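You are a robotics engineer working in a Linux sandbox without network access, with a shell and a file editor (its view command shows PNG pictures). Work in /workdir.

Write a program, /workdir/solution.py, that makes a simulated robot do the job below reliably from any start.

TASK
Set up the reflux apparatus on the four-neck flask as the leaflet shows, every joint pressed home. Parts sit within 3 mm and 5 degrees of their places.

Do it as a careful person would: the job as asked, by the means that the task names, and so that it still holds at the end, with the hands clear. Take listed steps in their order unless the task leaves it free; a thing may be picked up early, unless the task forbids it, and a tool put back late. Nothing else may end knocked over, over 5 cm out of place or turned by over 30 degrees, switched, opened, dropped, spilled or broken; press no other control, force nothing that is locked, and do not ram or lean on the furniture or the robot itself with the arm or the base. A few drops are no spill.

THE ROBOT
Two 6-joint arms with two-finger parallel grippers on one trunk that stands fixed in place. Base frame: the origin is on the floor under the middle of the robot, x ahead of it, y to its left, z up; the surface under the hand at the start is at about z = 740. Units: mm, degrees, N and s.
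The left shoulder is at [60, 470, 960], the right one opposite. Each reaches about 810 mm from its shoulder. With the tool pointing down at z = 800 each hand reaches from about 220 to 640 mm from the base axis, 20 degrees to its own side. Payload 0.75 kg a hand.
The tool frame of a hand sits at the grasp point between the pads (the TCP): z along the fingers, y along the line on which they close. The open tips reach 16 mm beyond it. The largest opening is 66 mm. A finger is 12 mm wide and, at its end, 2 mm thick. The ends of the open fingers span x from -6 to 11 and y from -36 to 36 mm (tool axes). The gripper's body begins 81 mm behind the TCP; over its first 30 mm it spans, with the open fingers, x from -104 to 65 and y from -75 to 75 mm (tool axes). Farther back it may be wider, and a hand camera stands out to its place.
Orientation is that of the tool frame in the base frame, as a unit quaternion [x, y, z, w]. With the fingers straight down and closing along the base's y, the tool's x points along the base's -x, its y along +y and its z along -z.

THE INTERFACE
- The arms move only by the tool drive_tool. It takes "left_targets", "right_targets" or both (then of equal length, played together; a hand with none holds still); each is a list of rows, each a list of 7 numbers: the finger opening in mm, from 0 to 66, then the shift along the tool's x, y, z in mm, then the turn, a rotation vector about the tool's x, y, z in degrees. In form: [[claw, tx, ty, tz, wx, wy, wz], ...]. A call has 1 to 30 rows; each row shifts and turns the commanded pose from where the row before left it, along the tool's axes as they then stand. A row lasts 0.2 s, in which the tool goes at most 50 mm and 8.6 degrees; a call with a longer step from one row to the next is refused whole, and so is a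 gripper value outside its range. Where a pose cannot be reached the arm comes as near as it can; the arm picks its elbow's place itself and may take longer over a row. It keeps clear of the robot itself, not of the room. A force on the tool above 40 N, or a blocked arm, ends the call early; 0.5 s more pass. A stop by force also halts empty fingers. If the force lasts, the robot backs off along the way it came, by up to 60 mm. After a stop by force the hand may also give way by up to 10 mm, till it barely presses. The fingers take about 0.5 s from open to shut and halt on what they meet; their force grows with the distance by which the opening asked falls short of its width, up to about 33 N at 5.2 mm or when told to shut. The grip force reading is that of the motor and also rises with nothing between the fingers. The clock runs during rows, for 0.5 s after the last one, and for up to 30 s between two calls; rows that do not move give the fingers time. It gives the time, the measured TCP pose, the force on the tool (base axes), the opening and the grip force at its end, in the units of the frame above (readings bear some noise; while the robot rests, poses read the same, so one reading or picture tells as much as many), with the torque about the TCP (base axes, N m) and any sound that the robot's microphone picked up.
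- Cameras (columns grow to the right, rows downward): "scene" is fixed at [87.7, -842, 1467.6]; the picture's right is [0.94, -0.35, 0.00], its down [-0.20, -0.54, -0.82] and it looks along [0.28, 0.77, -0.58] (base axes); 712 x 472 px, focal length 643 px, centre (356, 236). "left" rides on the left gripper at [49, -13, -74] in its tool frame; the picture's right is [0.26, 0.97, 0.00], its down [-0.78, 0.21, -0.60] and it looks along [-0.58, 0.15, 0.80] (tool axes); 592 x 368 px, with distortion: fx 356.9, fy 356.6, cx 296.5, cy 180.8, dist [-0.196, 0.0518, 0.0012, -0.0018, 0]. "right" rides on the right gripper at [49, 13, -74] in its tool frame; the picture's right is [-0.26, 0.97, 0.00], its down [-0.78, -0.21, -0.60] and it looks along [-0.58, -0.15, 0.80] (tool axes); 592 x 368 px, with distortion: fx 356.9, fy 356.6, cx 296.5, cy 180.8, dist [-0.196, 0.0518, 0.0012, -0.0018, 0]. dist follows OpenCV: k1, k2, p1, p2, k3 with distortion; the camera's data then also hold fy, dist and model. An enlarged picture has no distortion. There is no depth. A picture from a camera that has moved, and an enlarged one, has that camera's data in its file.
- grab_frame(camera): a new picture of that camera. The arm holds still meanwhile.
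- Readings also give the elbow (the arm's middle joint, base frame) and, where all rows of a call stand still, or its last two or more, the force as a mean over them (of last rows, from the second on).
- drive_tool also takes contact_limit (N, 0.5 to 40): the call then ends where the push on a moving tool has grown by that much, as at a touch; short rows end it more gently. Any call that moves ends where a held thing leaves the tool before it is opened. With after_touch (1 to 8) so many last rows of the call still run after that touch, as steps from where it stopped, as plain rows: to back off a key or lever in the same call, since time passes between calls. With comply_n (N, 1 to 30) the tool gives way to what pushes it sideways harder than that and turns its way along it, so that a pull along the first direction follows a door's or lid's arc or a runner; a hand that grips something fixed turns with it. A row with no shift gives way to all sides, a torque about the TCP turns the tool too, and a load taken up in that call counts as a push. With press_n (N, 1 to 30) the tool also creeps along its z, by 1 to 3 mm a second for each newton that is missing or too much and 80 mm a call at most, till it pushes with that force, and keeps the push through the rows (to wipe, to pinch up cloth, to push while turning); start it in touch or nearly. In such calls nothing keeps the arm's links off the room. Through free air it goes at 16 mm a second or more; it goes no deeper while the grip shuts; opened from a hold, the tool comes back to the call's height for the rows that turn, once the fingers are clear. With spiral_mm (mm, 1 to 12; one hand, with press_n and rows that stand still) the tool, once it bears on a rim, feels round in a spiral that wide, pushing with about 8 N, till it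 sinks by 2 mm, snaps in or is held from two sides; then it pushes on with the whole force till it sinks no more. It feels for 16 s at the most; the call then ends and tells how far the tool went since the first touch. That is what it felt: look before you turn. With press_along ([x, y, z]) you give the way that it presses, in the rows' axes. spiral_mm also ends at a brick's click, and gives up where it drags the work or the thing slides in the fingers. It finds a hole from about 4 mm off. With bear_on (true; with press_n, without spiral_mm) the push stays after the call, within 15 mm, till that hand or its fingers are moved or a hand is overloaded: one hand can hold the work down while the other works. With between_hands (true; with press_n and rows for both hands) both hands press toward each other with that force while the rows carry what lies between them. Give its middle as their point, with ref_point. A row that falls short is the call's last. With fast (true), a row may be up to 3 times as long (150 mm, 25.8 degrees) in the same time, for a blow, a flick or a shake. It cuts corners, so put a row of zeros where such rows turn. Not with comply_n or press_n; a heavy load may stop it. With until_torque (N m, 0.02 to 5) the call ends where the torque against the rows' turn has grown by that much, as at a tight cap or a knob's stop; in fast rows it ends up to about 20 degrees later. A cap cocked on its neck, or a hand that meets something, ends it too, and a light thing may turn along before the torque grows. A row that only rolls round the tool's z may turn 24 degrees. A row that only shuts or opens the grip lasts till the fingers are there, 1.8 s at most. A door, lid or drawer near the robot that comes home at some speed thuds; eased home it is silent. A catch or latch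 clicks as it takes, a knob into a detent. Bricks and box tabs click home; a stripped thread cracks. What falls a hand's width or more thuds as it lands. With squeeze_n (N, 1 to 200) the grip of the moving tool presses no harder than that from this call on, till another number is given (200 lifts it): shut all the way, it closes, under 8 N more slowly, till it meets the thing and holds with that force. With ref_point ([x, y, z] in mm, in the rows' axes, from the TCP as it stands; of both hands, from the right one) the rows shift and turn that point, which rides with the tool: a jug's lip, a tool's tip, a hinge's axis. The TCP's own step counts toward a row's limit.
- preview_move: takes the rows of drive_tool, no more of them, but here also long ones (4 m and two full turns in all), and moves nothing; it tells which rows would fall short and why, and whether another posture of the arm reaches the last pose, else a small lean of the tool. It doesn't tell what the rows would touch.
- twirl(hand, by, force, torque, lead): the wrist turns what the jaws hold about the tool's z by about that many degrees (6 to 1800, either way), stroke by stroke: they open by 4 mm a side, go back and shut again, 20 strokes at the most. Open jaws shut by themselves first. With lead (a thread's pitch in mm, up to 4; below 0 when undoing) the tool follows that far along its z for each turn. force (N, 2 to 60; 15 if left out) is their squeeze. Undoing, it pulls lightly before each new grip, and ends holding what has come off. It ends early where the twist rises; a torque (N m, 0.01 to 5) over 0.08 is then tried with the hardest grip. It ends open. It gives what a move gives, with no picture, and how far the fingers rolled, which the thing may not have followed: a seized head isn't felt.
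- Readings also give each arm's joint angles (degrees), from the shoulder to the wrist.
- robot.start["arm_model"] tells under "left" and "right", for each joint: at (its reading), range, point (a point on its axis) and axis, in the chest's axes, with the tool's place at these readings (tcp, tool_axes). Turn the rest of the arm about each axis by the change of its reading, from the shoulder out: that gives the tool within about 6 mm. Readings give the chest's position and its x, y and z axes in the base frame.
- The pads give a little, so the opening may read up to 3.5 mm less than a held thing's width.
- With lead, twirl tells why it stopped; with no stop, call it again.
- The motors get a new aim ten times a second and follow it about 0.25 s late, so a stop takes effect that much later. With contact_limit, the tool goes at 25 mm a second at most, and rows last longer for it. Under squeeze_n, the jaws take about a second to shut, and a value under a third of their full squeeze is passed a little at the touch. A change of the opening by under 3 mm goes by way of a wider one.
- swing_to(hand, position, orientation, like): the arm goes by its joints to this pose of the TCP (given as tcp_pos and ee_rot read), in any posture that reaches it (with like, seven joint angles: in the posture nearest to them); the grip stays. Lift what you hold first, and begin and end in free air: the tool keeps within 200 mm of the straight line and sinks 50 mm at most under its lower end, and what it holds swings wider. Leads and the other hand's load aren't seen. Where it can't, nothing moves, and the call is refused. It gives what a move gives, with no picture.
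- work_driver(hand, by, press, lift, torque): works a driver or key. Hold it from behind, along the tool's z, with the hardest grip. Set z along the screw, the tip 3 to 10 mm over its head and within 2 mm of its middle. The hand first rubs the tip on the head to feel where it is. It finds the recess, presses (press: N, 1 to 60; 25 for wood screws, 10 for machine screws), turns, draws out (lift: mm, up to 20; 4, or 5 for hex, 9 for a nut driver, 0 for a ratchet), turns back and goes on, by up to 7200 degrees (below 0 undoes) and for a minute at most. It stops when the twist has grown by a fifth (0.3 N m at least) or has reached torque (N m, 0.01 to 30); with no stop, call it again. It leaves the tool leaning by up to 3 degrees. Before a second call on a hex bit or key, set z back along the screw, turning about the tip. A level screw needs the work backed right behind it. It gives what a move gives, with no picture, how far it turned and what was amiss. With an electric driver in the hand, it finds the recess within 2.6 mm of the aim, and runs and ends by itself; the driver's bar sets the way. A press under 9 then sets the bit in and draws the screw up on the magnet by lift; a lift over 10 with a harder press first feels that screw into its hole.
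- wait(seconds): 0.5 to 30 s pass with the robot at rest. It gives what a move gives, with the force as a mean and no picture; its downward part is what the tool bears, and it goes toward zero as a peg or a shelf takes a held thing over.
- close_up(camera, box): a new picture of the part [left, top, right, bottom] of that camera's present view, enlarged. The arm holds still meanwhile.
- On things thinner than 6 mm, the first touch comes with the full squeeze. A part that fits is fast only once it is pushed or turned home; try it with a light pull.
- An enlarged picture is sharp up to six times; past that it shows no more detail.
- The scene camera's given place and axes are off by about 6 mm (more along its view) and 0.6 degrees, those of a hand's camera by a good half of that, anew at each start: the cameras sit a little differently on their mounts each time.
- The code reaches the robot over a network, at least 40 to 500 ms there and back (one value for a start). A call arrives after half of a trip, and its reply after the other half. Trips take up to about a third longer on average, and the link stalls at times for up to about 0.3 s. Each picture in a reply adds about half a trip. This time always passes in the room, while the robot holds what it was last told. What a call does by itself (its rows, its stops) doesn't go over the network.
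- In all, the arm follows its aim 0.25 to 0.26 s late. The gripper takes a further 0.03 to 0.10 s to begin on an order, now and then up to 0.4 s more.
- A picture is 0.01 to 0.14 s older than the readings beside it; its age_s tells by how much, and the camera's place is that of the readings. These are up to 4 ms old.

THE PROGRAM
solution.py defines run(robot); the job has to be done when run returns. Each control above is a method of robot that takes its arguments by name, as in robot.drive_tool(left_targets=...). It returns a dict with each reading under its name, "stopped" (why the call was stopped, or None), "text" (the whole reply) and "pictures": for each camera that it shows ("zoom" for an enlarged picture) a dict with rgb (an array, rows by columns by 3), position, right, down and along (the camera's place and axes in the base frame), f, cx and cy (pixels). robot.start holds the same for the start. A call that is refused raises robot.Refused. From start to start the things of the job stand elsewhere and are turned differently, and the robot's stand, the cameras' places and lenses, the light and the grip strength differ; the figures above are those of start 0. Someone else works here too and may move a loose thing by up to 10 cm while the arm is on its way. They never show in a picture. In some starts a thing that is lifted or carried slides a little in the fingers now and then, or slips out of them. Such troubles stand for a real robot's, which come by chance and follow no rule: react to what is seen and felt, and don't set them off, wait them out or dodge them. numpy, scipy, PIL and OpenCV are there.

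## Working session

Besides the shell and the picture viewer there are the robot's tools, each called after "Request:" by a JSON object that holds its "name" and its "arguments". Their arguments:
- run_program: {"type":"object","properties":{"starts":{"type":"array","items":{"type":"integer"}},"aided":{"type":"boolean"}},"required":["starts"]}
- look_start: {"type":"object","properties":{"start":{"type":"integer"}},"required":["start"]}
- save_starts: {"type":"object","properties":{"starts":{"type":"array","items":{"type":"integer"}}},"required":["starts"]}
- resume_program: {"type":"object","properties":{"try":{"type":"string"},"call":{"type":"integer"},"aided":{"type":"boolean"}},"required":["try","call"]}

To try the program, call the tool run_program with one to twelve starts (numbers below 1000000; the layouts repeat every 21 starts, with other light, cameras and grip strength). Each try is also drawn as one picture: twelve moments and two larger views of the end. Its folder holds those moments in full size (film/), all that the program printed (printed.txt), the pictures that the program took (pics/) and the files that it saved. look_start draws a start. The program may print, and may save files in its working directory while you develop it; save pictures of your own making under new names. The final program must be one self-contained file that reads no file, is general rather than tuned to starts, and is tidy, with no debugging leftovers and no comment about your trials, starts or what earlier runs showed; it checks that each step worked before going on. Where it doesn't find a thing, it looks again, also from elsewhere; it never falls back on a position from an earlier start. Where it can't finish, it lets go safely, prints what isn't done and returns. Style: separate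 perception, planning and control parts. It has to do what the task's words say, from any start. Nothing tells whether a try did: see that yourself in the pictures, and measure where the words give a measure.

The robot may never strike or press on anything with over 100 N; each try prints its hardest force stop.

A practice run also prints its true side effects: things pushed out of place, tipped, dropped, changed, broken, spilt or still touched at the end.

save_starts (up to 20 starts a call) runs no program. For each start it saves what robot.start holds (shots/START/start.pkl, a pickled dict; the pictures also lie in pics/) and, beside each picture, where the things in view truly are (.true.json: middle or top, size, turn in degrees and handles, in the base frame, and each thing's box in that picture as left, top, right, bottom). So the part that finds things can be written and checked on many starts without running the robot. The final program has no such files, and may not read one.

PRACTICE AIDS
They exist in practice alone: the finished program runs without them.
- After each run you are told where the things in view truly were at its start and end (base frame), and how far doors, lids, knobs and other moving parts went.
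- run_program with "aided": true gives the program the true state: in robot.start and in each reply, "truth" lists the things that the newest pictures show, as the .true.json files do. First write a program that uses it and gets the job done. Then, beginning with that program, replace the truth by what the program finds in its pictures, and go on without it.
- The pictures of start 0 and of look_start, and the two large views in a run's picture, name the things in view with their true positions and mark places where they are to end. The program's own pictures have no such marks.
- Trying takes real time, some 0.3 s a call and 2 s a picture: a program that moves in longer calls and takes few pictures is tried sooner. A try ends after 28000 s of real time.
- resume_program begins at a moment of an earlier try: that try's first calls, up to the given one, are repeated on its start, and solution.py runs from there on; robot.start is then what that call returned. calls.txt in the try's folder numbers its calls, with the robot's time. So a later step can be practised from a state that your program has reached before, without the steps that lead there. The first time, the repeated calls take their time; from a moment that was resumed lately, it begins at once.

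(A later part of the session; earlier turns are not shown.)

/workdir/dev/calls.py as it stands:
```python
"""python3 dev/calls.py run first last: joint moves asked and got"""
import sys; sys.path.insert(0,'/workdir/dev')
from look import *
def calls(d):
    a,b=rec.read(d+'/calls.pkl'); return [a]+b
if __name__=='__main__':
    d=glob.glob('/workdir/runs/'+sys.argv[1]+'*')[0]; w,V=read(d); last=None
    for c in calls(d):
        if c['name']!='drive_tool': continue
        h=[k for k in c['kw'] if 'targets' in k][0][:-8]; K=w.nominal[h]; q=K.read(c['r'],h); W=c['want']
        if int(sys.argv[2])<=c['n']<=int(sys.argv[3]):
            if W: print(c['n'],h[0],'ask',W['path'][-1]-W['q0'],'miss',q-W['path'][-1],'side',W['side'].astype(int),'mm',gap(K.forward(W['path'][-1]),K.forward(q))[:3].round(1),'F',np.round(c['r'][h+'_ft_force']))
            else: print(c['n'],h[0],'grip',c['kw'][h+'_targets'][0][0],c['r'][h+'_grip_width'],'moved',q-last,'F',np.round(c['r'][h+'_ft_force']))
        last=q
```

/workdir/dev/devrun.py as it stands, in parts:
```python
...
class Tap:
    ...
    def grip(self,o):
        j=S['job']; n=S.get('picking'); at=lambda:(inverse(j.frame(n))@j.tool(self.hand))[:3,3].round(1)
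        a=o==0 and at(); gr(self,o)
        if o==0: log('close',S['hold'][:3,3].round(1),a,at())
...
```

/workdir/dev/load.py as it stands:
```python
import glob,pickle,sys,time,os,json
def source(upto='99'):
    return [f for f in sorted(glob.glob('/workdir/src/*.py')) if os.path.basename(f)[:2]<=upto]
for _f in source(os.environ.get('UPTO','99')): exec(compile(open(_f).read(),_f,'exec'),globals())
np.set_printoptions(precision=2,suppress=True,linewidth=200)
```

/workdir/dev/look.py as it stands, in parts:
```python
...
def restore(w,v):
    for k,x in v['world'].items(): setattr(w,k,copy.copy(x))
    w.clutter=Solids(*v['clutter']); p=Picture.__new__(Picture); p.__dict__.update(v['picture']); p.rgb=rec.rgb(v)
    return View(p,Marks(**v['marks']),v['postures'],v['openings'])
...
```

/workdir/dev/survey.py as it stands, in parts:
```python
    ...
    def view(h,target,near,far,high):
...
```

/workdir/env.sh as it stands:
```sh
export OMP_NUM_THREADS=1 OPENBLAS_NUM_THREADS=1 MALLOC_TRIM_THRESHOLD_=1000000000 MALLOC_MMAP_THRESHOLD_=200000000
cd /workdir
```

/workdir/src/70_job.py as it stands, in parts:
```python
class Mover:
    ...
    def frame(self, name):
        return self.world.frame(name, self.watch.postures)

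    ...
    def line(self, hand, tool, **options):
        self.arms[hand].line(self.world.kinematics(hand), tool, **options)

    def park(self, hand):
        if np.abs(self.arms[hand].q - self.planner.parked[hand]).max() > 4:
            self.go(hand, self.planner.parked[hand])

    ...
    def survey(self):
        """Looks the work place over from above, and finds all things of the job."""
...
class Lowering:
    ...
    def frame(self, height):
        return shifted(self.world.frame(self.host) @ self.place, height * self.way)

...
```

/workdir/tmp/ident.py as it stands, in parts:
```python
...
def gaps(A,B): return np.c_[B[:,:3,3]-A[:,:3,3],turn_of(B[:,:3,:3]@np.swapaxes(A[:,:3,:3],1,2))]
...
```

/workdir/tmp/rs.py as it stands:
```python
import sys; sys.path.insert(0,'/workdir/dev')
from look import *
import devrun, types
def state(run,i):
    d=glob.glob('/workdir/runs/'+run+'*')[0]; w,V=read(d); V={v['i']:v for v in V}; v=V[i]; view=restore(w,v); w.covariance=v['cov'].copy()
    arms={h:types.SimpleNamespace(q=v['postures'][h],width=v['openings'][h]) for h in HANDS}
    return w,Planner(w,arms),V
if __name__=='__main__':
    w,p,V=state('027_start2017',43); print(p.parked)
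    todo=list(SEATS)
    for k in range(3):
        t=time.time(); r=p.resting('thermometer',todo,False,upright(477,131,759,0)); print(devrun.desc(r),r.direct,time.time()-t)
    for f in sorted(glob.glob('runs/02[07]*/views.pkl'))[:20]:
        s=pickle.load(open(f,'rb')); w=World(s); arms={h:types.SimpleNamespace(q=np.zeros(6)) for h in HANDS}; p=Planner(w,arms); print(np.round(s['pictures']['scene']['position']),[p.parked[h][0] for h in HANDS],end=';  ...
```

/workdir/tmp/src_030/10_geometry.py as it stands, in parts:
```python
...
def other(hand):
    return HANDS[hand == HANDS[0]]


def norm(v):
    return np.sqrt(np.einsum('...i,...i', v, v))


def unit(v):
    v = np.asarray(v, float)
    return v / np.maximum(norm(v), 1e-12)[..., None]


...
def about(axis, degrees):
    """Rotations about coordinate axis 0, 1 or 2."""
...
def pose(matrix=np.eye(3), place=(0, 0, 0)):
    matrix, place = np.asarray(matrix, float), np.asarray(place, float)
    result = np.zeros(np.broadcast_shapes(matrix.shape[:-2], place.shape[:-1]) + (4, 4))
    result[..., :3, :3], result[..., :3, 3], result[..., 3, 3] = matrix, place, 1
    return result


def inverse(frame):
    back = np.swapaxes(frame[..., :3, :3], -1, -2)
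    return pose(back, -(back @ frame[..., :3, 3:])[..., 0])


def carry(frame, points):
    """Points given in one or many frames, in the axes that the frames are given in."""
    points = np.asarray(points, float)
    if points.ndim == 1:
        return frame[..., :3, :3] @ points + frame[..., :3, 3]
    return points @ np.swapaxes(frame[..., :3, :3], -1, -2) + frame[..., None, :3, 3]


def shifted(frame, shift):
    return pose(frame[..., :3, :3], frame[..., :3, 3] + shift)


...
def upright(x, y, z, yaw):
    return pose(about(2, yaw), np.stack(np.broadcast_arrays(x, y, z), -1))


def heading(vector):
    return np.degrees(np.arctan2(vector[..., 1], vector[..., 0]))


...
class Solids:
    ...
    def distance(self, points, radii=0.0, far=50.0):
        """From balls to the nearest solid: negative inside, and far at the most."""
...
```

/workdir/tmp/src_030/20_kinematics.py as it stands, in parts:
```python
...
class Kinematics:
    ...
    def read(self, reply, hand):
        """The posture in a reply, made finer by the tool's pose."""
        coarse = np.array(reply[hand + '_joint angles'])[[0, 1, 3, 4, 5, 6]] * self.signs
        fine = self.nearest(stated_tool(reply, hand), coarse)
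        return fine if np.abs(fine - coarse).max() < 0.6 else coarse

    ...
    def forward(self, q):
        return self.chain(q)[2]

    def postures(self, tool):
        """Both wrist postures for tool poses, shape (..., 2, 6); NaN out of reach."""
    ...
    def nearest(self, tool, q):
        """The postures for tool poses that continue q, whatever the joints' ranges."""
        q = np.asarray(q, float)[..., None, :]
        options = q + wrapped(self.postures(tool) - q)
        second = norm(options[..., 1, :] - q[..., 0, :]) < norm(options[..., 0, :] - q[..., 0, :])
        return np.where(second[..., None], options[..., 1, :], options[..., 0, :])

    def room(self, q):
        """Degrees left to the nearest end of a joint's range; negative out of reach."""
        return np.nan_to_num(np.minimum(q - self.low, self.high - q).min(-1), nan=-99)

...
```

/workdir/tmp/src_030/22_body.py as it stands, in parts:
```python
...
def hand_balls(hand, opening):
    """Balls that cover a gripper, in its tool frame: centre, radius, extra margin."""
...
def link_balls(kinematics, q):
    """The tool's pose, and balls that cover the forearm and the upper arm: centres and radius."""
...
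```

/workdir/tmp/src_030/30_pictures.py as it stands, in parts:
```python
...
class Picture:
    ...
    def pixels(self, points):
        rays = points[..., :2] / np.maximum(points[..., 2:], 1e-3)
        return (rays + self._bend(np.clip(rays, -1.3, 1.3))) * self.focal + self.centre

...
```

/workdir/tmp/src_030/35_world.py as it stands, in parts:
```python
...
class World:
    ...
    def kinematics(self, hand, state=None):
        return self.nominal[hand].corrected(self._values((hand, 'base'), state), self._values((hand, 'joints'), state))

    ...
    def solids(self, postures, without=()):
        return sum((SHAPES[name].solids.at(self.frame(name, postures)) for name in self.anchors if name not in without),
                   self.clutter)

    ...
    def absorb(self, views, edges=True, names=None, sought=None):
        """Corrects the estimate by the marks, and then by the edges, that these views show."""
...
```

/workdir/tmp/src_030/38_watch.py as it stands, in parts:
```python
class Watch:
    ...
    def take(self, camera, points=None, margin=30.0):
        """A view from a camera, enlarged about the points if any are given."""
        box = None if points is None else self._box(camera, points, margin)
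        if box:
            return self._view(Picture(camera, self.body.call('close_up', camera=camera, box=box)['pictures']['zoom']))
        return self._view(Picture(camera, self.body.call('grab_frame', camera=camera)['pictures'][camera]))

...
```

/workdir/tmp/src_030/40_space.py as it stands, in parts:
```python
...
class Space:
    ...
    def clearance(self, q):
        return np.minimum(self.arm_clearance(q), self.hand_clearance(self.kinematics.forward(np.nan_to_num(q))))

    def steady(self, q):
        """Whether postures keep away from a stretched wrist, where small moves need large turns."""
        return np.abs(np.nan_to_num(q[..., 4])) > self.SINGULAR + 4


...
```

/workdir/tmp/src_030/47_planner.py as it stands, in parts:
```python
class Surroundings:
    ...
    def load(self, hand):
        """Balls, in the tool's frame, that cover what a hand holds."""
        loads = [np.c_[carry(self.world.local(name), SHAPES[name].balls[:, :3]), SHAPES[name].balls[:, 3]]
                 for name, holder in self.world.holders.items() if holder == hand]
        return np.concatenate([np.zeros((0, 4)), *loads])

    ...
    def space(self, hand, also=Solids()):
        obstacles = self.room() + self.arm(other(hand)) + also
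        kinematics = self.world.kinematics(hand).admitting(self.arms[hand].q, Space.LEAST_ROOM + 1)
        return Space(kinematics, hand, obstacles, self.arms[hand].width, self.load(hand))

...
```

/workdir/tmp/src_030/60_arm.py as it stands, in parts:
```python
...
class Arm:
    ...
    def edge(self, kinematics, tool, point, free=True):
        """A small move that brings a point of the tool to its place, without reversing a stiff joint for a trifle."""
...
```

View /workdir/tmp/v.png

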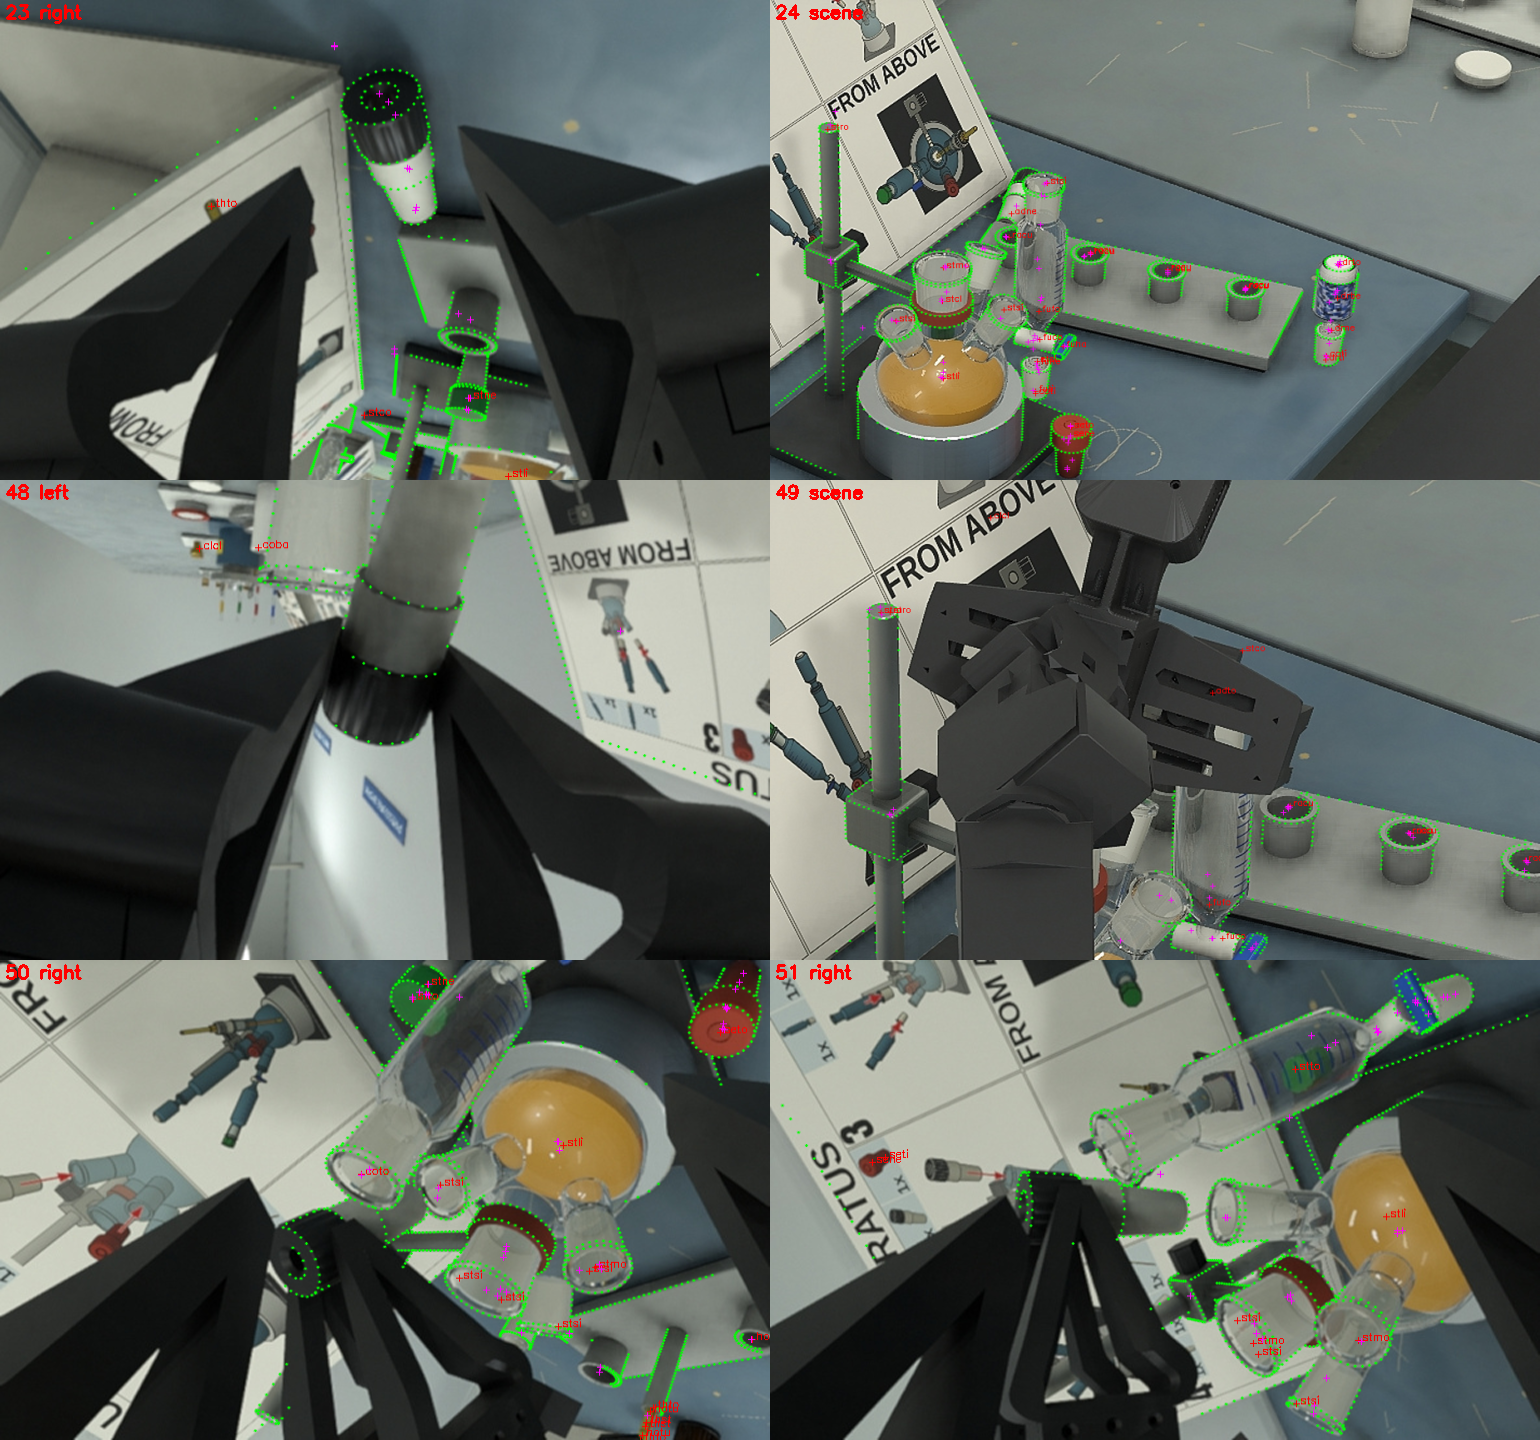

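```bash
cd /workdir && . ./env.sh && cat > tmp/clr.py <<'EOF'
"""run view call hand: nearest balls at a call"""
import sys; sys.path.insert(0,'/workdir/tmp')
from rs import *
run,vi,n,hand=sys.argv[1],int(sys.argv[2]),int(sys.argv[3]),sys.argv[4]
w,p,V=state(run,vi); f=open(glob.glob('runs/'+run+'*')[0]+'/calls.pkl','rb'); C={}
try:
    while 1: c=pickle.load(f); C[c['n']]=c
except EOFError: pass
r=C[n]['r']; K=w.kinematics(hand); q=w.nominal[hand].read(r,hand); T=K.forward(q); B=hand_balls(hand,r[hand+'_grip_width']); print('tool',T.round(2)); P=dict(p.postures); P[hand]=q
out=[]
for name in [*w.anchors,'table']:
    if w.holders.get(name): continue
    S=TABLETOP if name=='table' else SHAPES[name].solids.at(w.frame(name)); d=S.distance(carry(T,B[:,:3]),B[:,3],100)
    out+=[(round(float(d[i]),1),name,B[i].round(1).tolist(),carry(T,B[i,:3]).round().tolist()) for i in np.argsort(d)[:3]]
    _,L,rad=link_balls(K,q); d=S.distance(L,rad,100); out.append((round(float(d.min()),1),name,'link',int(d.argmin())))
for o in sorted(out,key=lambda o:o[0])[:9]: print(o)
print('F',r[hand+'_ft_force'],'M',r[hand+'_moment'],{k:w.frame(k)[:3,3].round(1).tolist() for k in('stand','leaflet')},heading(w.frame('leaflet')[:3,0]))
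EOF
python3 tmp/clr.py 032_start2081 23 52 right; python3 tmp/clr.py 032_start2081 51 139 left;  python3 dev/calls.py 032_start2081 135 140 | cut -c1-220
```

```text
tool [[   0.34   -0.9     0.26  566.88]
 [  -0.9    -0.24    0.36 -392.98]
 [  -0.26   -0.36   -0.9   765.54]
 [   0.      0.      0.      1.  ]]
(2.3, 'leaflet', [4.2, -20.3, 14.0, 2.0, 0.0], [590.0, -387.0, 759.0])
(2.6, 'table', [4.2, 20.3, 14.0, 2.0, 0.0], [554.0, -397.0, 745.0])
(3.7, 'table', [0.0, 20.3, 14.0, 2.0, 0.0], [552.0, -393.0, 746.0])
(4.0, 'leaflet', [5.0, -21.1, 9.0, 2.8, 0.0], [590.0, -389.0, 764.0])
(4.1, 'leaflet', [0.0, -20.3, 14.0, 2.0, 0.0], [589.0, -383.0, 760.0])
(4.8, 'table', [-4.2, 20.3, 14.0, 2.0, 0.0], [551.0, -389.0, 747.0])
(5.0, 'adapter', [0.0, 20.3, 14.0, 2.0, 0.0], [552.0, -393.0, 746.0])
(5.0, 'adapter', [-4.2, 20.3, 14.0, 2.0, 0.0], [551.0, -389.0, 747.0])
(5.1, 'adapter', [4.2, 20.3, 14.0, 2.0, 0.0], [554.0, -397.0, 745.0])
F [-20.1, -6.3, 30.9] M [-0.32, 0.88, -0.05] {'stand': [451.9, -96.7, 739.4], 'leaflet': [688.8, -186.1, 740.2]} -1.3266180353145351
tool [[   0.      0.97    0.26  449.83]
 [   0.44    0.23   -0.87 -157.21]
 [  -0.9     0.12   -0.43  937.8 ]
 [   0.      0.      0.      1.  ]]
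(4.0, 'funnel', [4.2, -12.4, 14.0, 2.0, 0.0], [441.0, -170.0, 927.0])
(6.6, 'funnel', [5.0, -13.2, 9.0, 2.8, 0.0], [439.0, -166.0, 928.0])
(7.1, 'funnel', [0.0, -12.4, 14.0, 2.0, 0.0], [441.0, -172.0, 930.0])
(21.7, 'stand', [52.0, -13.0, -82.0, 17.0, 5.0], [417.0, -66.0, 924.0])
(31.2, 'stand', [-7.0, 62.0, -83.0, 18.0, 6.0], [489.0, -74.0, 987.0])
(32.5, 'stand', [7.0, 62.0, -83.0, 18.0, 6.0], [489.0, -68.0, 974.0])
(100.0, 'stand', 'link', 0)
(100.0, 'septum', [-4.2, 12.4, 14.0, 2.0, 0.0], [465.0, -168.0, 937.0])
(100.0, 'septum', [0.0, 12.4, 14.0, 2.0, 0.0], [465.0, -167.0, 933.0])
F [-1.0, 1.1, 9.2] M [-0.2, 0.09, 0.17] {'stand': [451.8, -96.6, 739.4], 'leaflet': [689.1, -186.0, 740.2]} -1.2661130464911372
135 l ask [ 0.08 -0.32  1.81 -2.25 -1.09  1.95] miss [-0.13  0.15  0.09  0.75 -0.22 -0.36] side [ 1 -1 -1 -1 -1 -1] mm [-0.4 -0.1 -3.2] F [ 6. -6. -0.]
136 l ask [ 0.26 -0.42  1.31 -2.9  -0.4   2.74] miss [-0.15 -0.09  0.01  0.15 -0.2  -0.41] side [ 1 -1  1 -1 -1  1] mm [-1.  -0.9  1.2] F [ 7. -8.  0.]
137 l ask [ 0.23 -0.05  0.8  -1.48 -0.12  1.87] miss [ 0.2  -0.26  0.03 -0.69  0.15  0.55] side [ 1 -1  1 -1 -1  1] mm [1.4 0.9 3.8] F [ 6. -8.  0.]
138 l ask [ 0.    0.    1.14 -2.37 -0.5   2.6 ] miss [-0.05 -0.32 -0.06 -0.05 -0.54 -0.56] side [ 1 -1  1 -1 -1  1] mm [ 1.3 -0.4  5.3] F [ 6. -6.  3.]
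139 l ask [ 0.    0.36  0.19  0.85  0.4  -0.1 ] miss [ 0.05 -0.28 -0.4  -0.58  0.09  0.4 ] side [ 0  0  1 -1 -1  1] mm [ 0.8 -0.9  7.4] F [-1.  1.  9.]
140 l ask [-0.58  1.36 -5.    8.75  2.22 -9.45] miss [-0.2   0.2   0.66 -0.74  0.23  1.56] side [ 0  1  1  1  1 -1] mm [-4.3 -0.7 -7.4] F [-6.  8.  1.]
```

```bash
cd /workdir && . ./env.sh && cat > dev/touch.py <<'EOF'
import devrun
from load import *
def hook(job):
    job.survey(); w,p=job.world,job.planner; rng=np.random.default_rng(1); out=[]
    for hand,opening in (('right',40),('left',30)):
        arm=job.arms[hand]; job.park(other(hand)); arm.grip(opening); K=w.kinematics(hand); B=hand_balls(hand,opening)
        for tx,ty in ((0,0),(0,25),(0,-25),(0,45),(0,-40),(0,60),(25,0),(-25,0),(45,0),(30,25),(30,-25),(0,0)):
            x,y,yaw=rng.uniform((270,-300 if hand=='right' else 0,0),(480,0 if hand=='right' else 300,360),(3000,3)).T
            T=upright(x,y,0,yaw)@pose(about(0,180)@about(0,tx)@about(1,ty)); low=(carry(T,B[:,:3])[...,2]-B[:,3]); T[:,2,3]=TABLE-low.min(1)
            if B[low[0].argmin(),2]<0: print('body first',tx,ty); continue
            q=K.postures(shifted(T,30*UP))[:,0]; sp=p.space(hand); c=sp.clearance(q); ok=(c>15)&sp.steady(q)&(K.room(q)>20)
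            ok[ok]=w.solids(p.postures).distance(carry(T[ok],B[:,:3]),B[:,3]).min(1)>25
            if not ok.any(): print('none',tx,ty); continue
            i=np.where(ok,norm(np.nan_to_num(q)-arm.q),1e9).argmin()
            try: job.go(hand,q[i])
            except Setback as e: print(e); continue
            job.watch.absorb([job.watch.take(hand)]); K=w.kinematics(hand)
            arm.line(K,shifted(T[i],12*UP)); gaps=[]
            for h in np.arange(10,-9,-1.5):
                arm.edge(K,shifted(T[i],h*UP),14*UP,False); t=K.forward(arm.q); g=(carry(t,B[:,:3])[:,2]-B[:,3]).min()-w.frame('stand')[2,3]; gaps.append(g)
                if g-h>6: break
            print(hand,tx,ty,'gap %.1f'%min(gaps),np.round(gaps[-6:],1),T[i][:2,3].round(),T[i][2,:3].round(2)); arm.line(K,shifted(T[i],35*UP),free=False)
EOF
cat > solution.py <<'EOF'
import os,sys
os.environ['OMP_NUM_THREADS']=os.environ['OPENBLAS_NUM_THREADS']='1'
sys.path.insert(0,'/workdir/dev')
import devrun,touch
def run(robot): devrun.run(robot,touch.hook,limit=900)
EOF
```

```text
(no output)
```

Request:
{"name": "run_program", "arguments": {"starts": [2086], "aided": true}}

```text
start 2086: the program ran to its end; ended at 208 s after 110 calls; force stops 0; side effects: none; picture: runs/033_start2086/film.png
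truly, at the start (base frame, mm): red septum middle [303.0, -124.0, 761.0], turned -141.0 degrees; thermometer adapter middle [413.0, -297.0, 769.0], turned 180.0 degrees; dropping funnel middle [613.0, -163.0, 818.0], turned 178.0 degrees; bulb condenser middle [545.0, -121.0, 770.0], turned 140.0 degrees; yellow thermometer middle [435.0, 37.0, 861.0], turned -91.0 degrees; green stopper middle [370.0, -308.0, 762.0], turned -23.0 degrees; drying tube middle [613.0, -69.0, 783.0], turned 36.0 degrees; glassware holder middle [435.0, 37.0, 782.0], turned -91.0 degrees; glassware holder middle [430.0, -400.0, 759.0], turned -90.0 degrees; scrap tray middle [365.0, 245.0, 754.0], turned -90.0 degrees; clogged cartridge middle [520.0, 230.0, 770.0], turned -90.0 degrees; leaflet middle [691.0, -315.0, 873.0], turned -91.0 degrees
truly, at the end (base frame, mm): red septum middle [303.0, -124.0, 761.0], turned -141.0 degrees; thermometer adapter middle [413.0, -297.0, 769.0], turned 180.0 degrees; dropping funnel middle [613.0, -163.0, 818.0], turned 178.0 degrees; bulb condenser middle [545.0, -121.0, 770.0], turned 140.0 degrees; yellow thermometer middle [435.0, 37.0, 861.0], turned -91.0 degrees; green stopper middle [370.0, -308.0, 762.0], turned -23.0 degrees; drying tube middle [613.0, -69.0, 783.0], turned 36.0 degrees; glassware holder middle [430.0, -400.0, 759.0], turned -90.0 degrees; glassware holder middle [435.0, 37.0, 782.0], turned -91.0 degrees; pressure plate middle [350.0, 590.0, 751.0], turned -90.0 degrees; clamp knob middle [350.0, 380.0, 754.0], turned -90.0 degrees; filter base middle [460.0, 480.0, 817.0], turned -90.0 degrees; filter hood middle [500.0, 340.0, 784.0], turned -90.0 degrees; leaflet middle [691.0, -315.0, 873.0], turned -91.0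 degrees; scrap tray middle [365.0, 245.0, 754.0], turned -90.0 degrees; leaflet middle [689.0, 480.0, 873.0], turned -90.0 degrees
right 0 0 gap 0.4 [1.6 0.4 0.4 0.4 0.4 0.4] [363. -68.] [ 0.  0. -1.]
right 0 25 gap -0.6 [-0.1 -0.6 -0.6 -0.6 -0.6 -0.2] [429. -67.] [ 0.42  0.   -0.91]
right 0 -25 gap 2.3 [3.3 2.4 2.3 2.4 2.4 2.5] [366. -43.] [-0.42  0.   -0.91]
body first 0 45
right 0 -40 gap 2.9 [3.2 3.1 3.1 3.2 3.2 2.9] [ 271. -236.] [-0.64  0.   -0.77]
body first 0 60
^^^^^^^^^^^^^^^^^^^
  File "/workdir/dev/devrun.py", line 71, in follow
    def follow(self,path,free=True): S['want']=dict(hand=self.hand,q0=self.q.copy(),path=np.array(path),aim=self.aim.copy(),side=self.side.copy(),free=free); return fo(self,path,free)
                                                                                                                                                                     ~~^^^^^^^^^^^^^^^^
  File "/workdir/src/60_arm.py", line 91, in follow
    raise Setback(f'the {self.hand} arm cannot reach there')
load.Setback: the right arm cannot reach there
```

```bash
cd /workdir && . ./env.sh && python3 - <<'EOF'
s=open('dev/touch.py').read()
s=s.replace("((0,0),(0,25),(0,-25),(0,45),(0,-40),(0,60),(25,0),(-25,0),(45,0),(30,25),(30,-25),(0,0))","((0,0),(0,-12),(0,12),(0,35),(0,-35),(0,-48),(0,-54),(20,0),(-20,0),(40,0),(30,20),(30,-25),(-30,-25),(0,0))")
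s=s.replace("(K.room(q)>20)","(K.room(q)>20)&(K.room(K.nearest(shifted(T,-10*UP),np.nan_to_num(q)))>12)&sp.steady(K.nearest(T,np.nan_to_num(q)))")
s=s.replace("ok=(c>15)","ok=(c>12)")
open('dev/touch.py','w').write(s)
EOF
```

```text
(no output)
```

Request:
{"name": "run_program", "arguments": {"starts": [2081], "aided": true}}

```text
start 2081: the program ran to its end; ended at 541 s after 432 calls; force stops 0; side effects: none; picture: runs/034_start2081/film.png
truly, at the start (base frame, mm): red septum middle [370.0, -130.0, 761.0], turned 121.0 degrees; thermometer adapter middle [563.0, -371.0, 751.0], turned -168.0 degrees; dropping funnel middle [431.0, -189.0, 830.0], turned -78.0 degrees; bulb condenser middle [616.0, 137.0, 834.0], turned 127.0 degrees; yellow thermometer middle [476.0, 132.0, 861.0], turned -65.0 degrees; drying tube middle [294.0, -335.0, 783.0], turned -18.0 degrees; filter base middle [460.0, 580.0, 817.0], turned -90.0 degrees; pressure plate middle [350.0, 690.0, 751.0], turned -90.0 degrees; clamp knob middle [350.0, 480.0, 754.0], turned -90.0 degrees; filter hood middle [500.0, 440.0, 784.0], turned -90.0 degrees; leaflet middle [689.0, 580.0, 873.0], turned -90.0 degrees; scrap tray middle [365.0, 345.0, 754.0], turned -90.0 degrees; clogged cartridge middle [520.0, 330.0, 770.0], turned -90.0 degrees; glassware holder middle [440.0, -312.0, 759.0], turned -77.0 degrees
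truly, at the end (base frame, mm): red septum middle [370.0, -130.0, 761.0], turned 121.0 degrees; thermometer adapter middle [563.0, -371.0, 751.0], turned -168.0 degrees; dropping funnel middle [431.0, -189.0, 830.0], turned -78.0 degrees; bulb condenser middle [616.0, 137.0, 834.0], turned 127.0 degrees; yellow thermometer middle [476.0, 132.0, 861.0], turned -65.0 degrees; green stopper middle [504.0, -181.0, 762.0], turned 63.0 degrees; drying tube middle [294.0, -335.0, 783.0], turned -18.0 degrees; glassware holder middle [476.0, 132.0, 782.0], turned -65.0 degrees; scrap tray middle [365.0, 345.0, 754.0], turned -90.0 degrees; clogged cartridge middle [520.0, 330.0, 770.0], turned -90.0 degrees; clamp knob middle [350.0, 480.0, 754.0], turned -90.0 degrees; filter hood middle [500.0, 440.0, 784.0], turned -90.0 degrees; liner lid middle [375.0, -740.0, 747.0], turned -90.0 degrees; glassware holder middle [440.0, -312.0, 759.0], turned -77.0 degrees; white liner middle [465.0, -740.0, 785.0], turned -90.0 degrees; red gasket middle [350.0, -860.0, 769.0], turned -90.0 degrees
right 0 0 gap 1.0 [3.1 1.2 1.1 1.1 1.  1.1] [ 305. -229.] [ 0.  0. -1.]
right 0 -12 gap 2.4 [2.6 2.5 2.5 2.5 2.4 2.4] [ 292. -146.] [-0.21  0.   -0.98]
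right 0 12 gap 1.2 [3.9 2.  1.3 1.2 1.2 1.2] [ 278. -252.] [ 0.21  0.   -0.98]
right 0 35 gap 0.3 [1.6 0.5 0.5 0.3 0.4 0.3] [ 291. -259.] [ 0.57  0.   -0.82]
right 0 -35 gap 4.5 [6.8 5.4 4.6 4.5 4.5 4.7] [305.  -6.] [-0.57  0.   -0.82]
right 0 -48 gap 4.7 [6.2 4.7 4.7 4.8 4.8 4.8] [270. -28.] [-0.74  0.   -0.67]
right 0 -54 gap 5.2 [6.  5.3 5.3 5.3 5.2 5.2] [279. -21.] [-0.81  0.   -0.59]
right 20 0 gap 1.8 [3.5 1.8 1.9 1.9 1.9 2. ] [ 299. -134.] [ 0.   -0.34 -0.94]
right -20 0 gap 1.0 [3.4 1.5 1.4 1.3 1.1 1. ] [ 331. -237.] [ 0.    0.34 -0.94]
right 40 0 gap 1.4 [4.9 2.  1.5 1.4 1.4 1.4] [351. -12.] [ 0.   -0.64 -0.77]
right 30 20 gap 0.5 [1.5 0.8 0.7 0.6 0.6 0.5] [317. -89.] [ 0.3  -0.5  -0.81]
right 30 -25 gap 2.8 [5.8 3.6 3.  2.8 2.9 3.1] [342.  -4.] [-0.37 -0.5  -0.78]
right -30 -25 gap 2.8 [4.5 3.2 3.2 3.1 3.  2.8] [272.  -5.] [-0.37  0.5  -0.78]
right 0 0 gap 1.2 [4.  2.  1.3 1.2 1.2 1.2] [296. -88.] [ 0.  0. -1.]
left 0 0 gap 2.2 [4.3 2.5 2.2 2.2 2.2 2.2] [352. 197.] [ 0.  0. -1.]
left 0 -12 gap 3.9 [4.3 4.  3.9 3.9 3.9 3.9] [313.  81.] [-0.21  0.   -0.98]
left 0 12 gap 2.1 [3.7 2.5 2.2 2.1 2.1 2.2] [290. 188.] [ 0.21  0.   -0.98]
left 0 35 gap 0.9 [4.  1.1 0.9 0.9 0.9 1. ] [279. 223.] [ 0.57  0.   -0.82]
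left 0 -35 gap 5.5 [7.2 5.5 5.5 5.5 5.7 5.6] [338.   1.] [-0.57  0.   -0.82]
left 0 -48 gap 5.0 [5.7 5.2 5.1 5.  5.1 5.1] [285.   3.] [-0.74  0.   -0.67]
left 0 -54 gap 5.5 [7.2 6.7 5.5 5.6 5.5 5.8] [272.   0.] [-0.81  0.   -0.59]
left 20 0 gap 1.8 [2.8 2.1 2.  1.8 1.9 1.8] [275. 215.] [ 0.   -0.34 -0.94]
left -20 0 gap 3.1 [4.7 3.2 3.1 3.1 3.1 3.1] [325.  15.] [ 0.    0.34 -0.94]
left 40 0 gap 1.1 [3.6 2.1 1.5 1.3 1.2 1.1] [272. 240.] [ 0.   -0.64 -0.77]
left 30 20 gap 0.8 [2.2 1.3 1.2 1.1 1.  0.8] [287. 231.] [ 0.3  -0.5  -0.81]
left 30 -25 gap 3.1 [4.6 3.5 3.3 3.2 3.1 3.1] [297. 201.] [-0.37 -0.5  -0.78]
left -30 -25 gap 3.7 [4.9 4.7 4.1 3.8 3.8 3.7] [324.   1.] [-0.37  0.5  -0.78]
left 0 0 gap 1.7 [3.7 1.8 1.8 1.8 1.7 1.7] [303. 138.] [ 0.  0. -1.]
```

```bash
cd /workdir && . ./env.sh && cat > tmp/fing.py <<'EOF'
import sys; sys.path.insert(0,'/workdir/tmp')
from rs import *
C=[]
for d in sorted(glob.glob('runs/03[02]*')):
    w,V=read(d)
    for v in V[16:]:
        for k,x in v['world'].items(): setattr(w,k,copy.copy(x))
        for n,h in w.holders.items():
            if h and v['cam']!=h and v['cam']!='scene':
                T=w.kinematics(h).forward(v['postures'][h]); e=carry(inverse(T),w.eye(v['cam'],v['postures'])[:3,3]); a=abs(unit(e-(0,0,-20))[1])
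                if a>.93: C.append((a,d,v['i'],h,np.sign(e[1])))
C.sort(reverse=True); ims=[]
for a,d,i,h,s in C[:8]:
    w,V=read(d); v=[x for x in V if x['i']==i][0]; view=restore(w,v); T=w.kinematics(h).forward(v['postures'][h]); o=v['openings'][h]
    X,Z=np.meshgrid(np.arange(-35,35,.2),np.arange(-75,25,.2)); Y=s*(o/2+np.interp(Z,[-60,-29,-5,16],[20,16,7,2]))
    px=view.picture.pixels(carry(inverse(w.eye(v['cam'],v['postures']))@T,np.c_[X.ravel(),Y.ravel(),Z.ravel()])).reshape(*X.shape,2).astype('f4')-.5
    im=(255*(cv2.remap(view.picture.rgb[...,::-1],px,None,cv2.INTER_CUBIC)/255)**.55).astype('u1')
    for b in hand_balls(h,o):
        if b[1]>0 and b[2]>-70: cv2.circle(im,(int((b[0]+35)*5),int((b[2]+75)*5)),int(b[3]*5),(0,255,0),1)
    for x in(-6,0,11): cv2.line(im,(int((x+35)*5),350),(int((x+35)*5),500),(0,0,255),1)
    cv2.putText(im,'%s %d %s %.2f'%(d[-4:],i,h[0],a),(3,14),0,.5,(0,0,255),1); ims.append(im)
cv2.imwrite('tmp/v.png',np.vstack([np.hstack(ims[:4]),np.hstack(ims[4:8])]))
EOF
python3 tmp/fing.py
```

```text
(no output)
```

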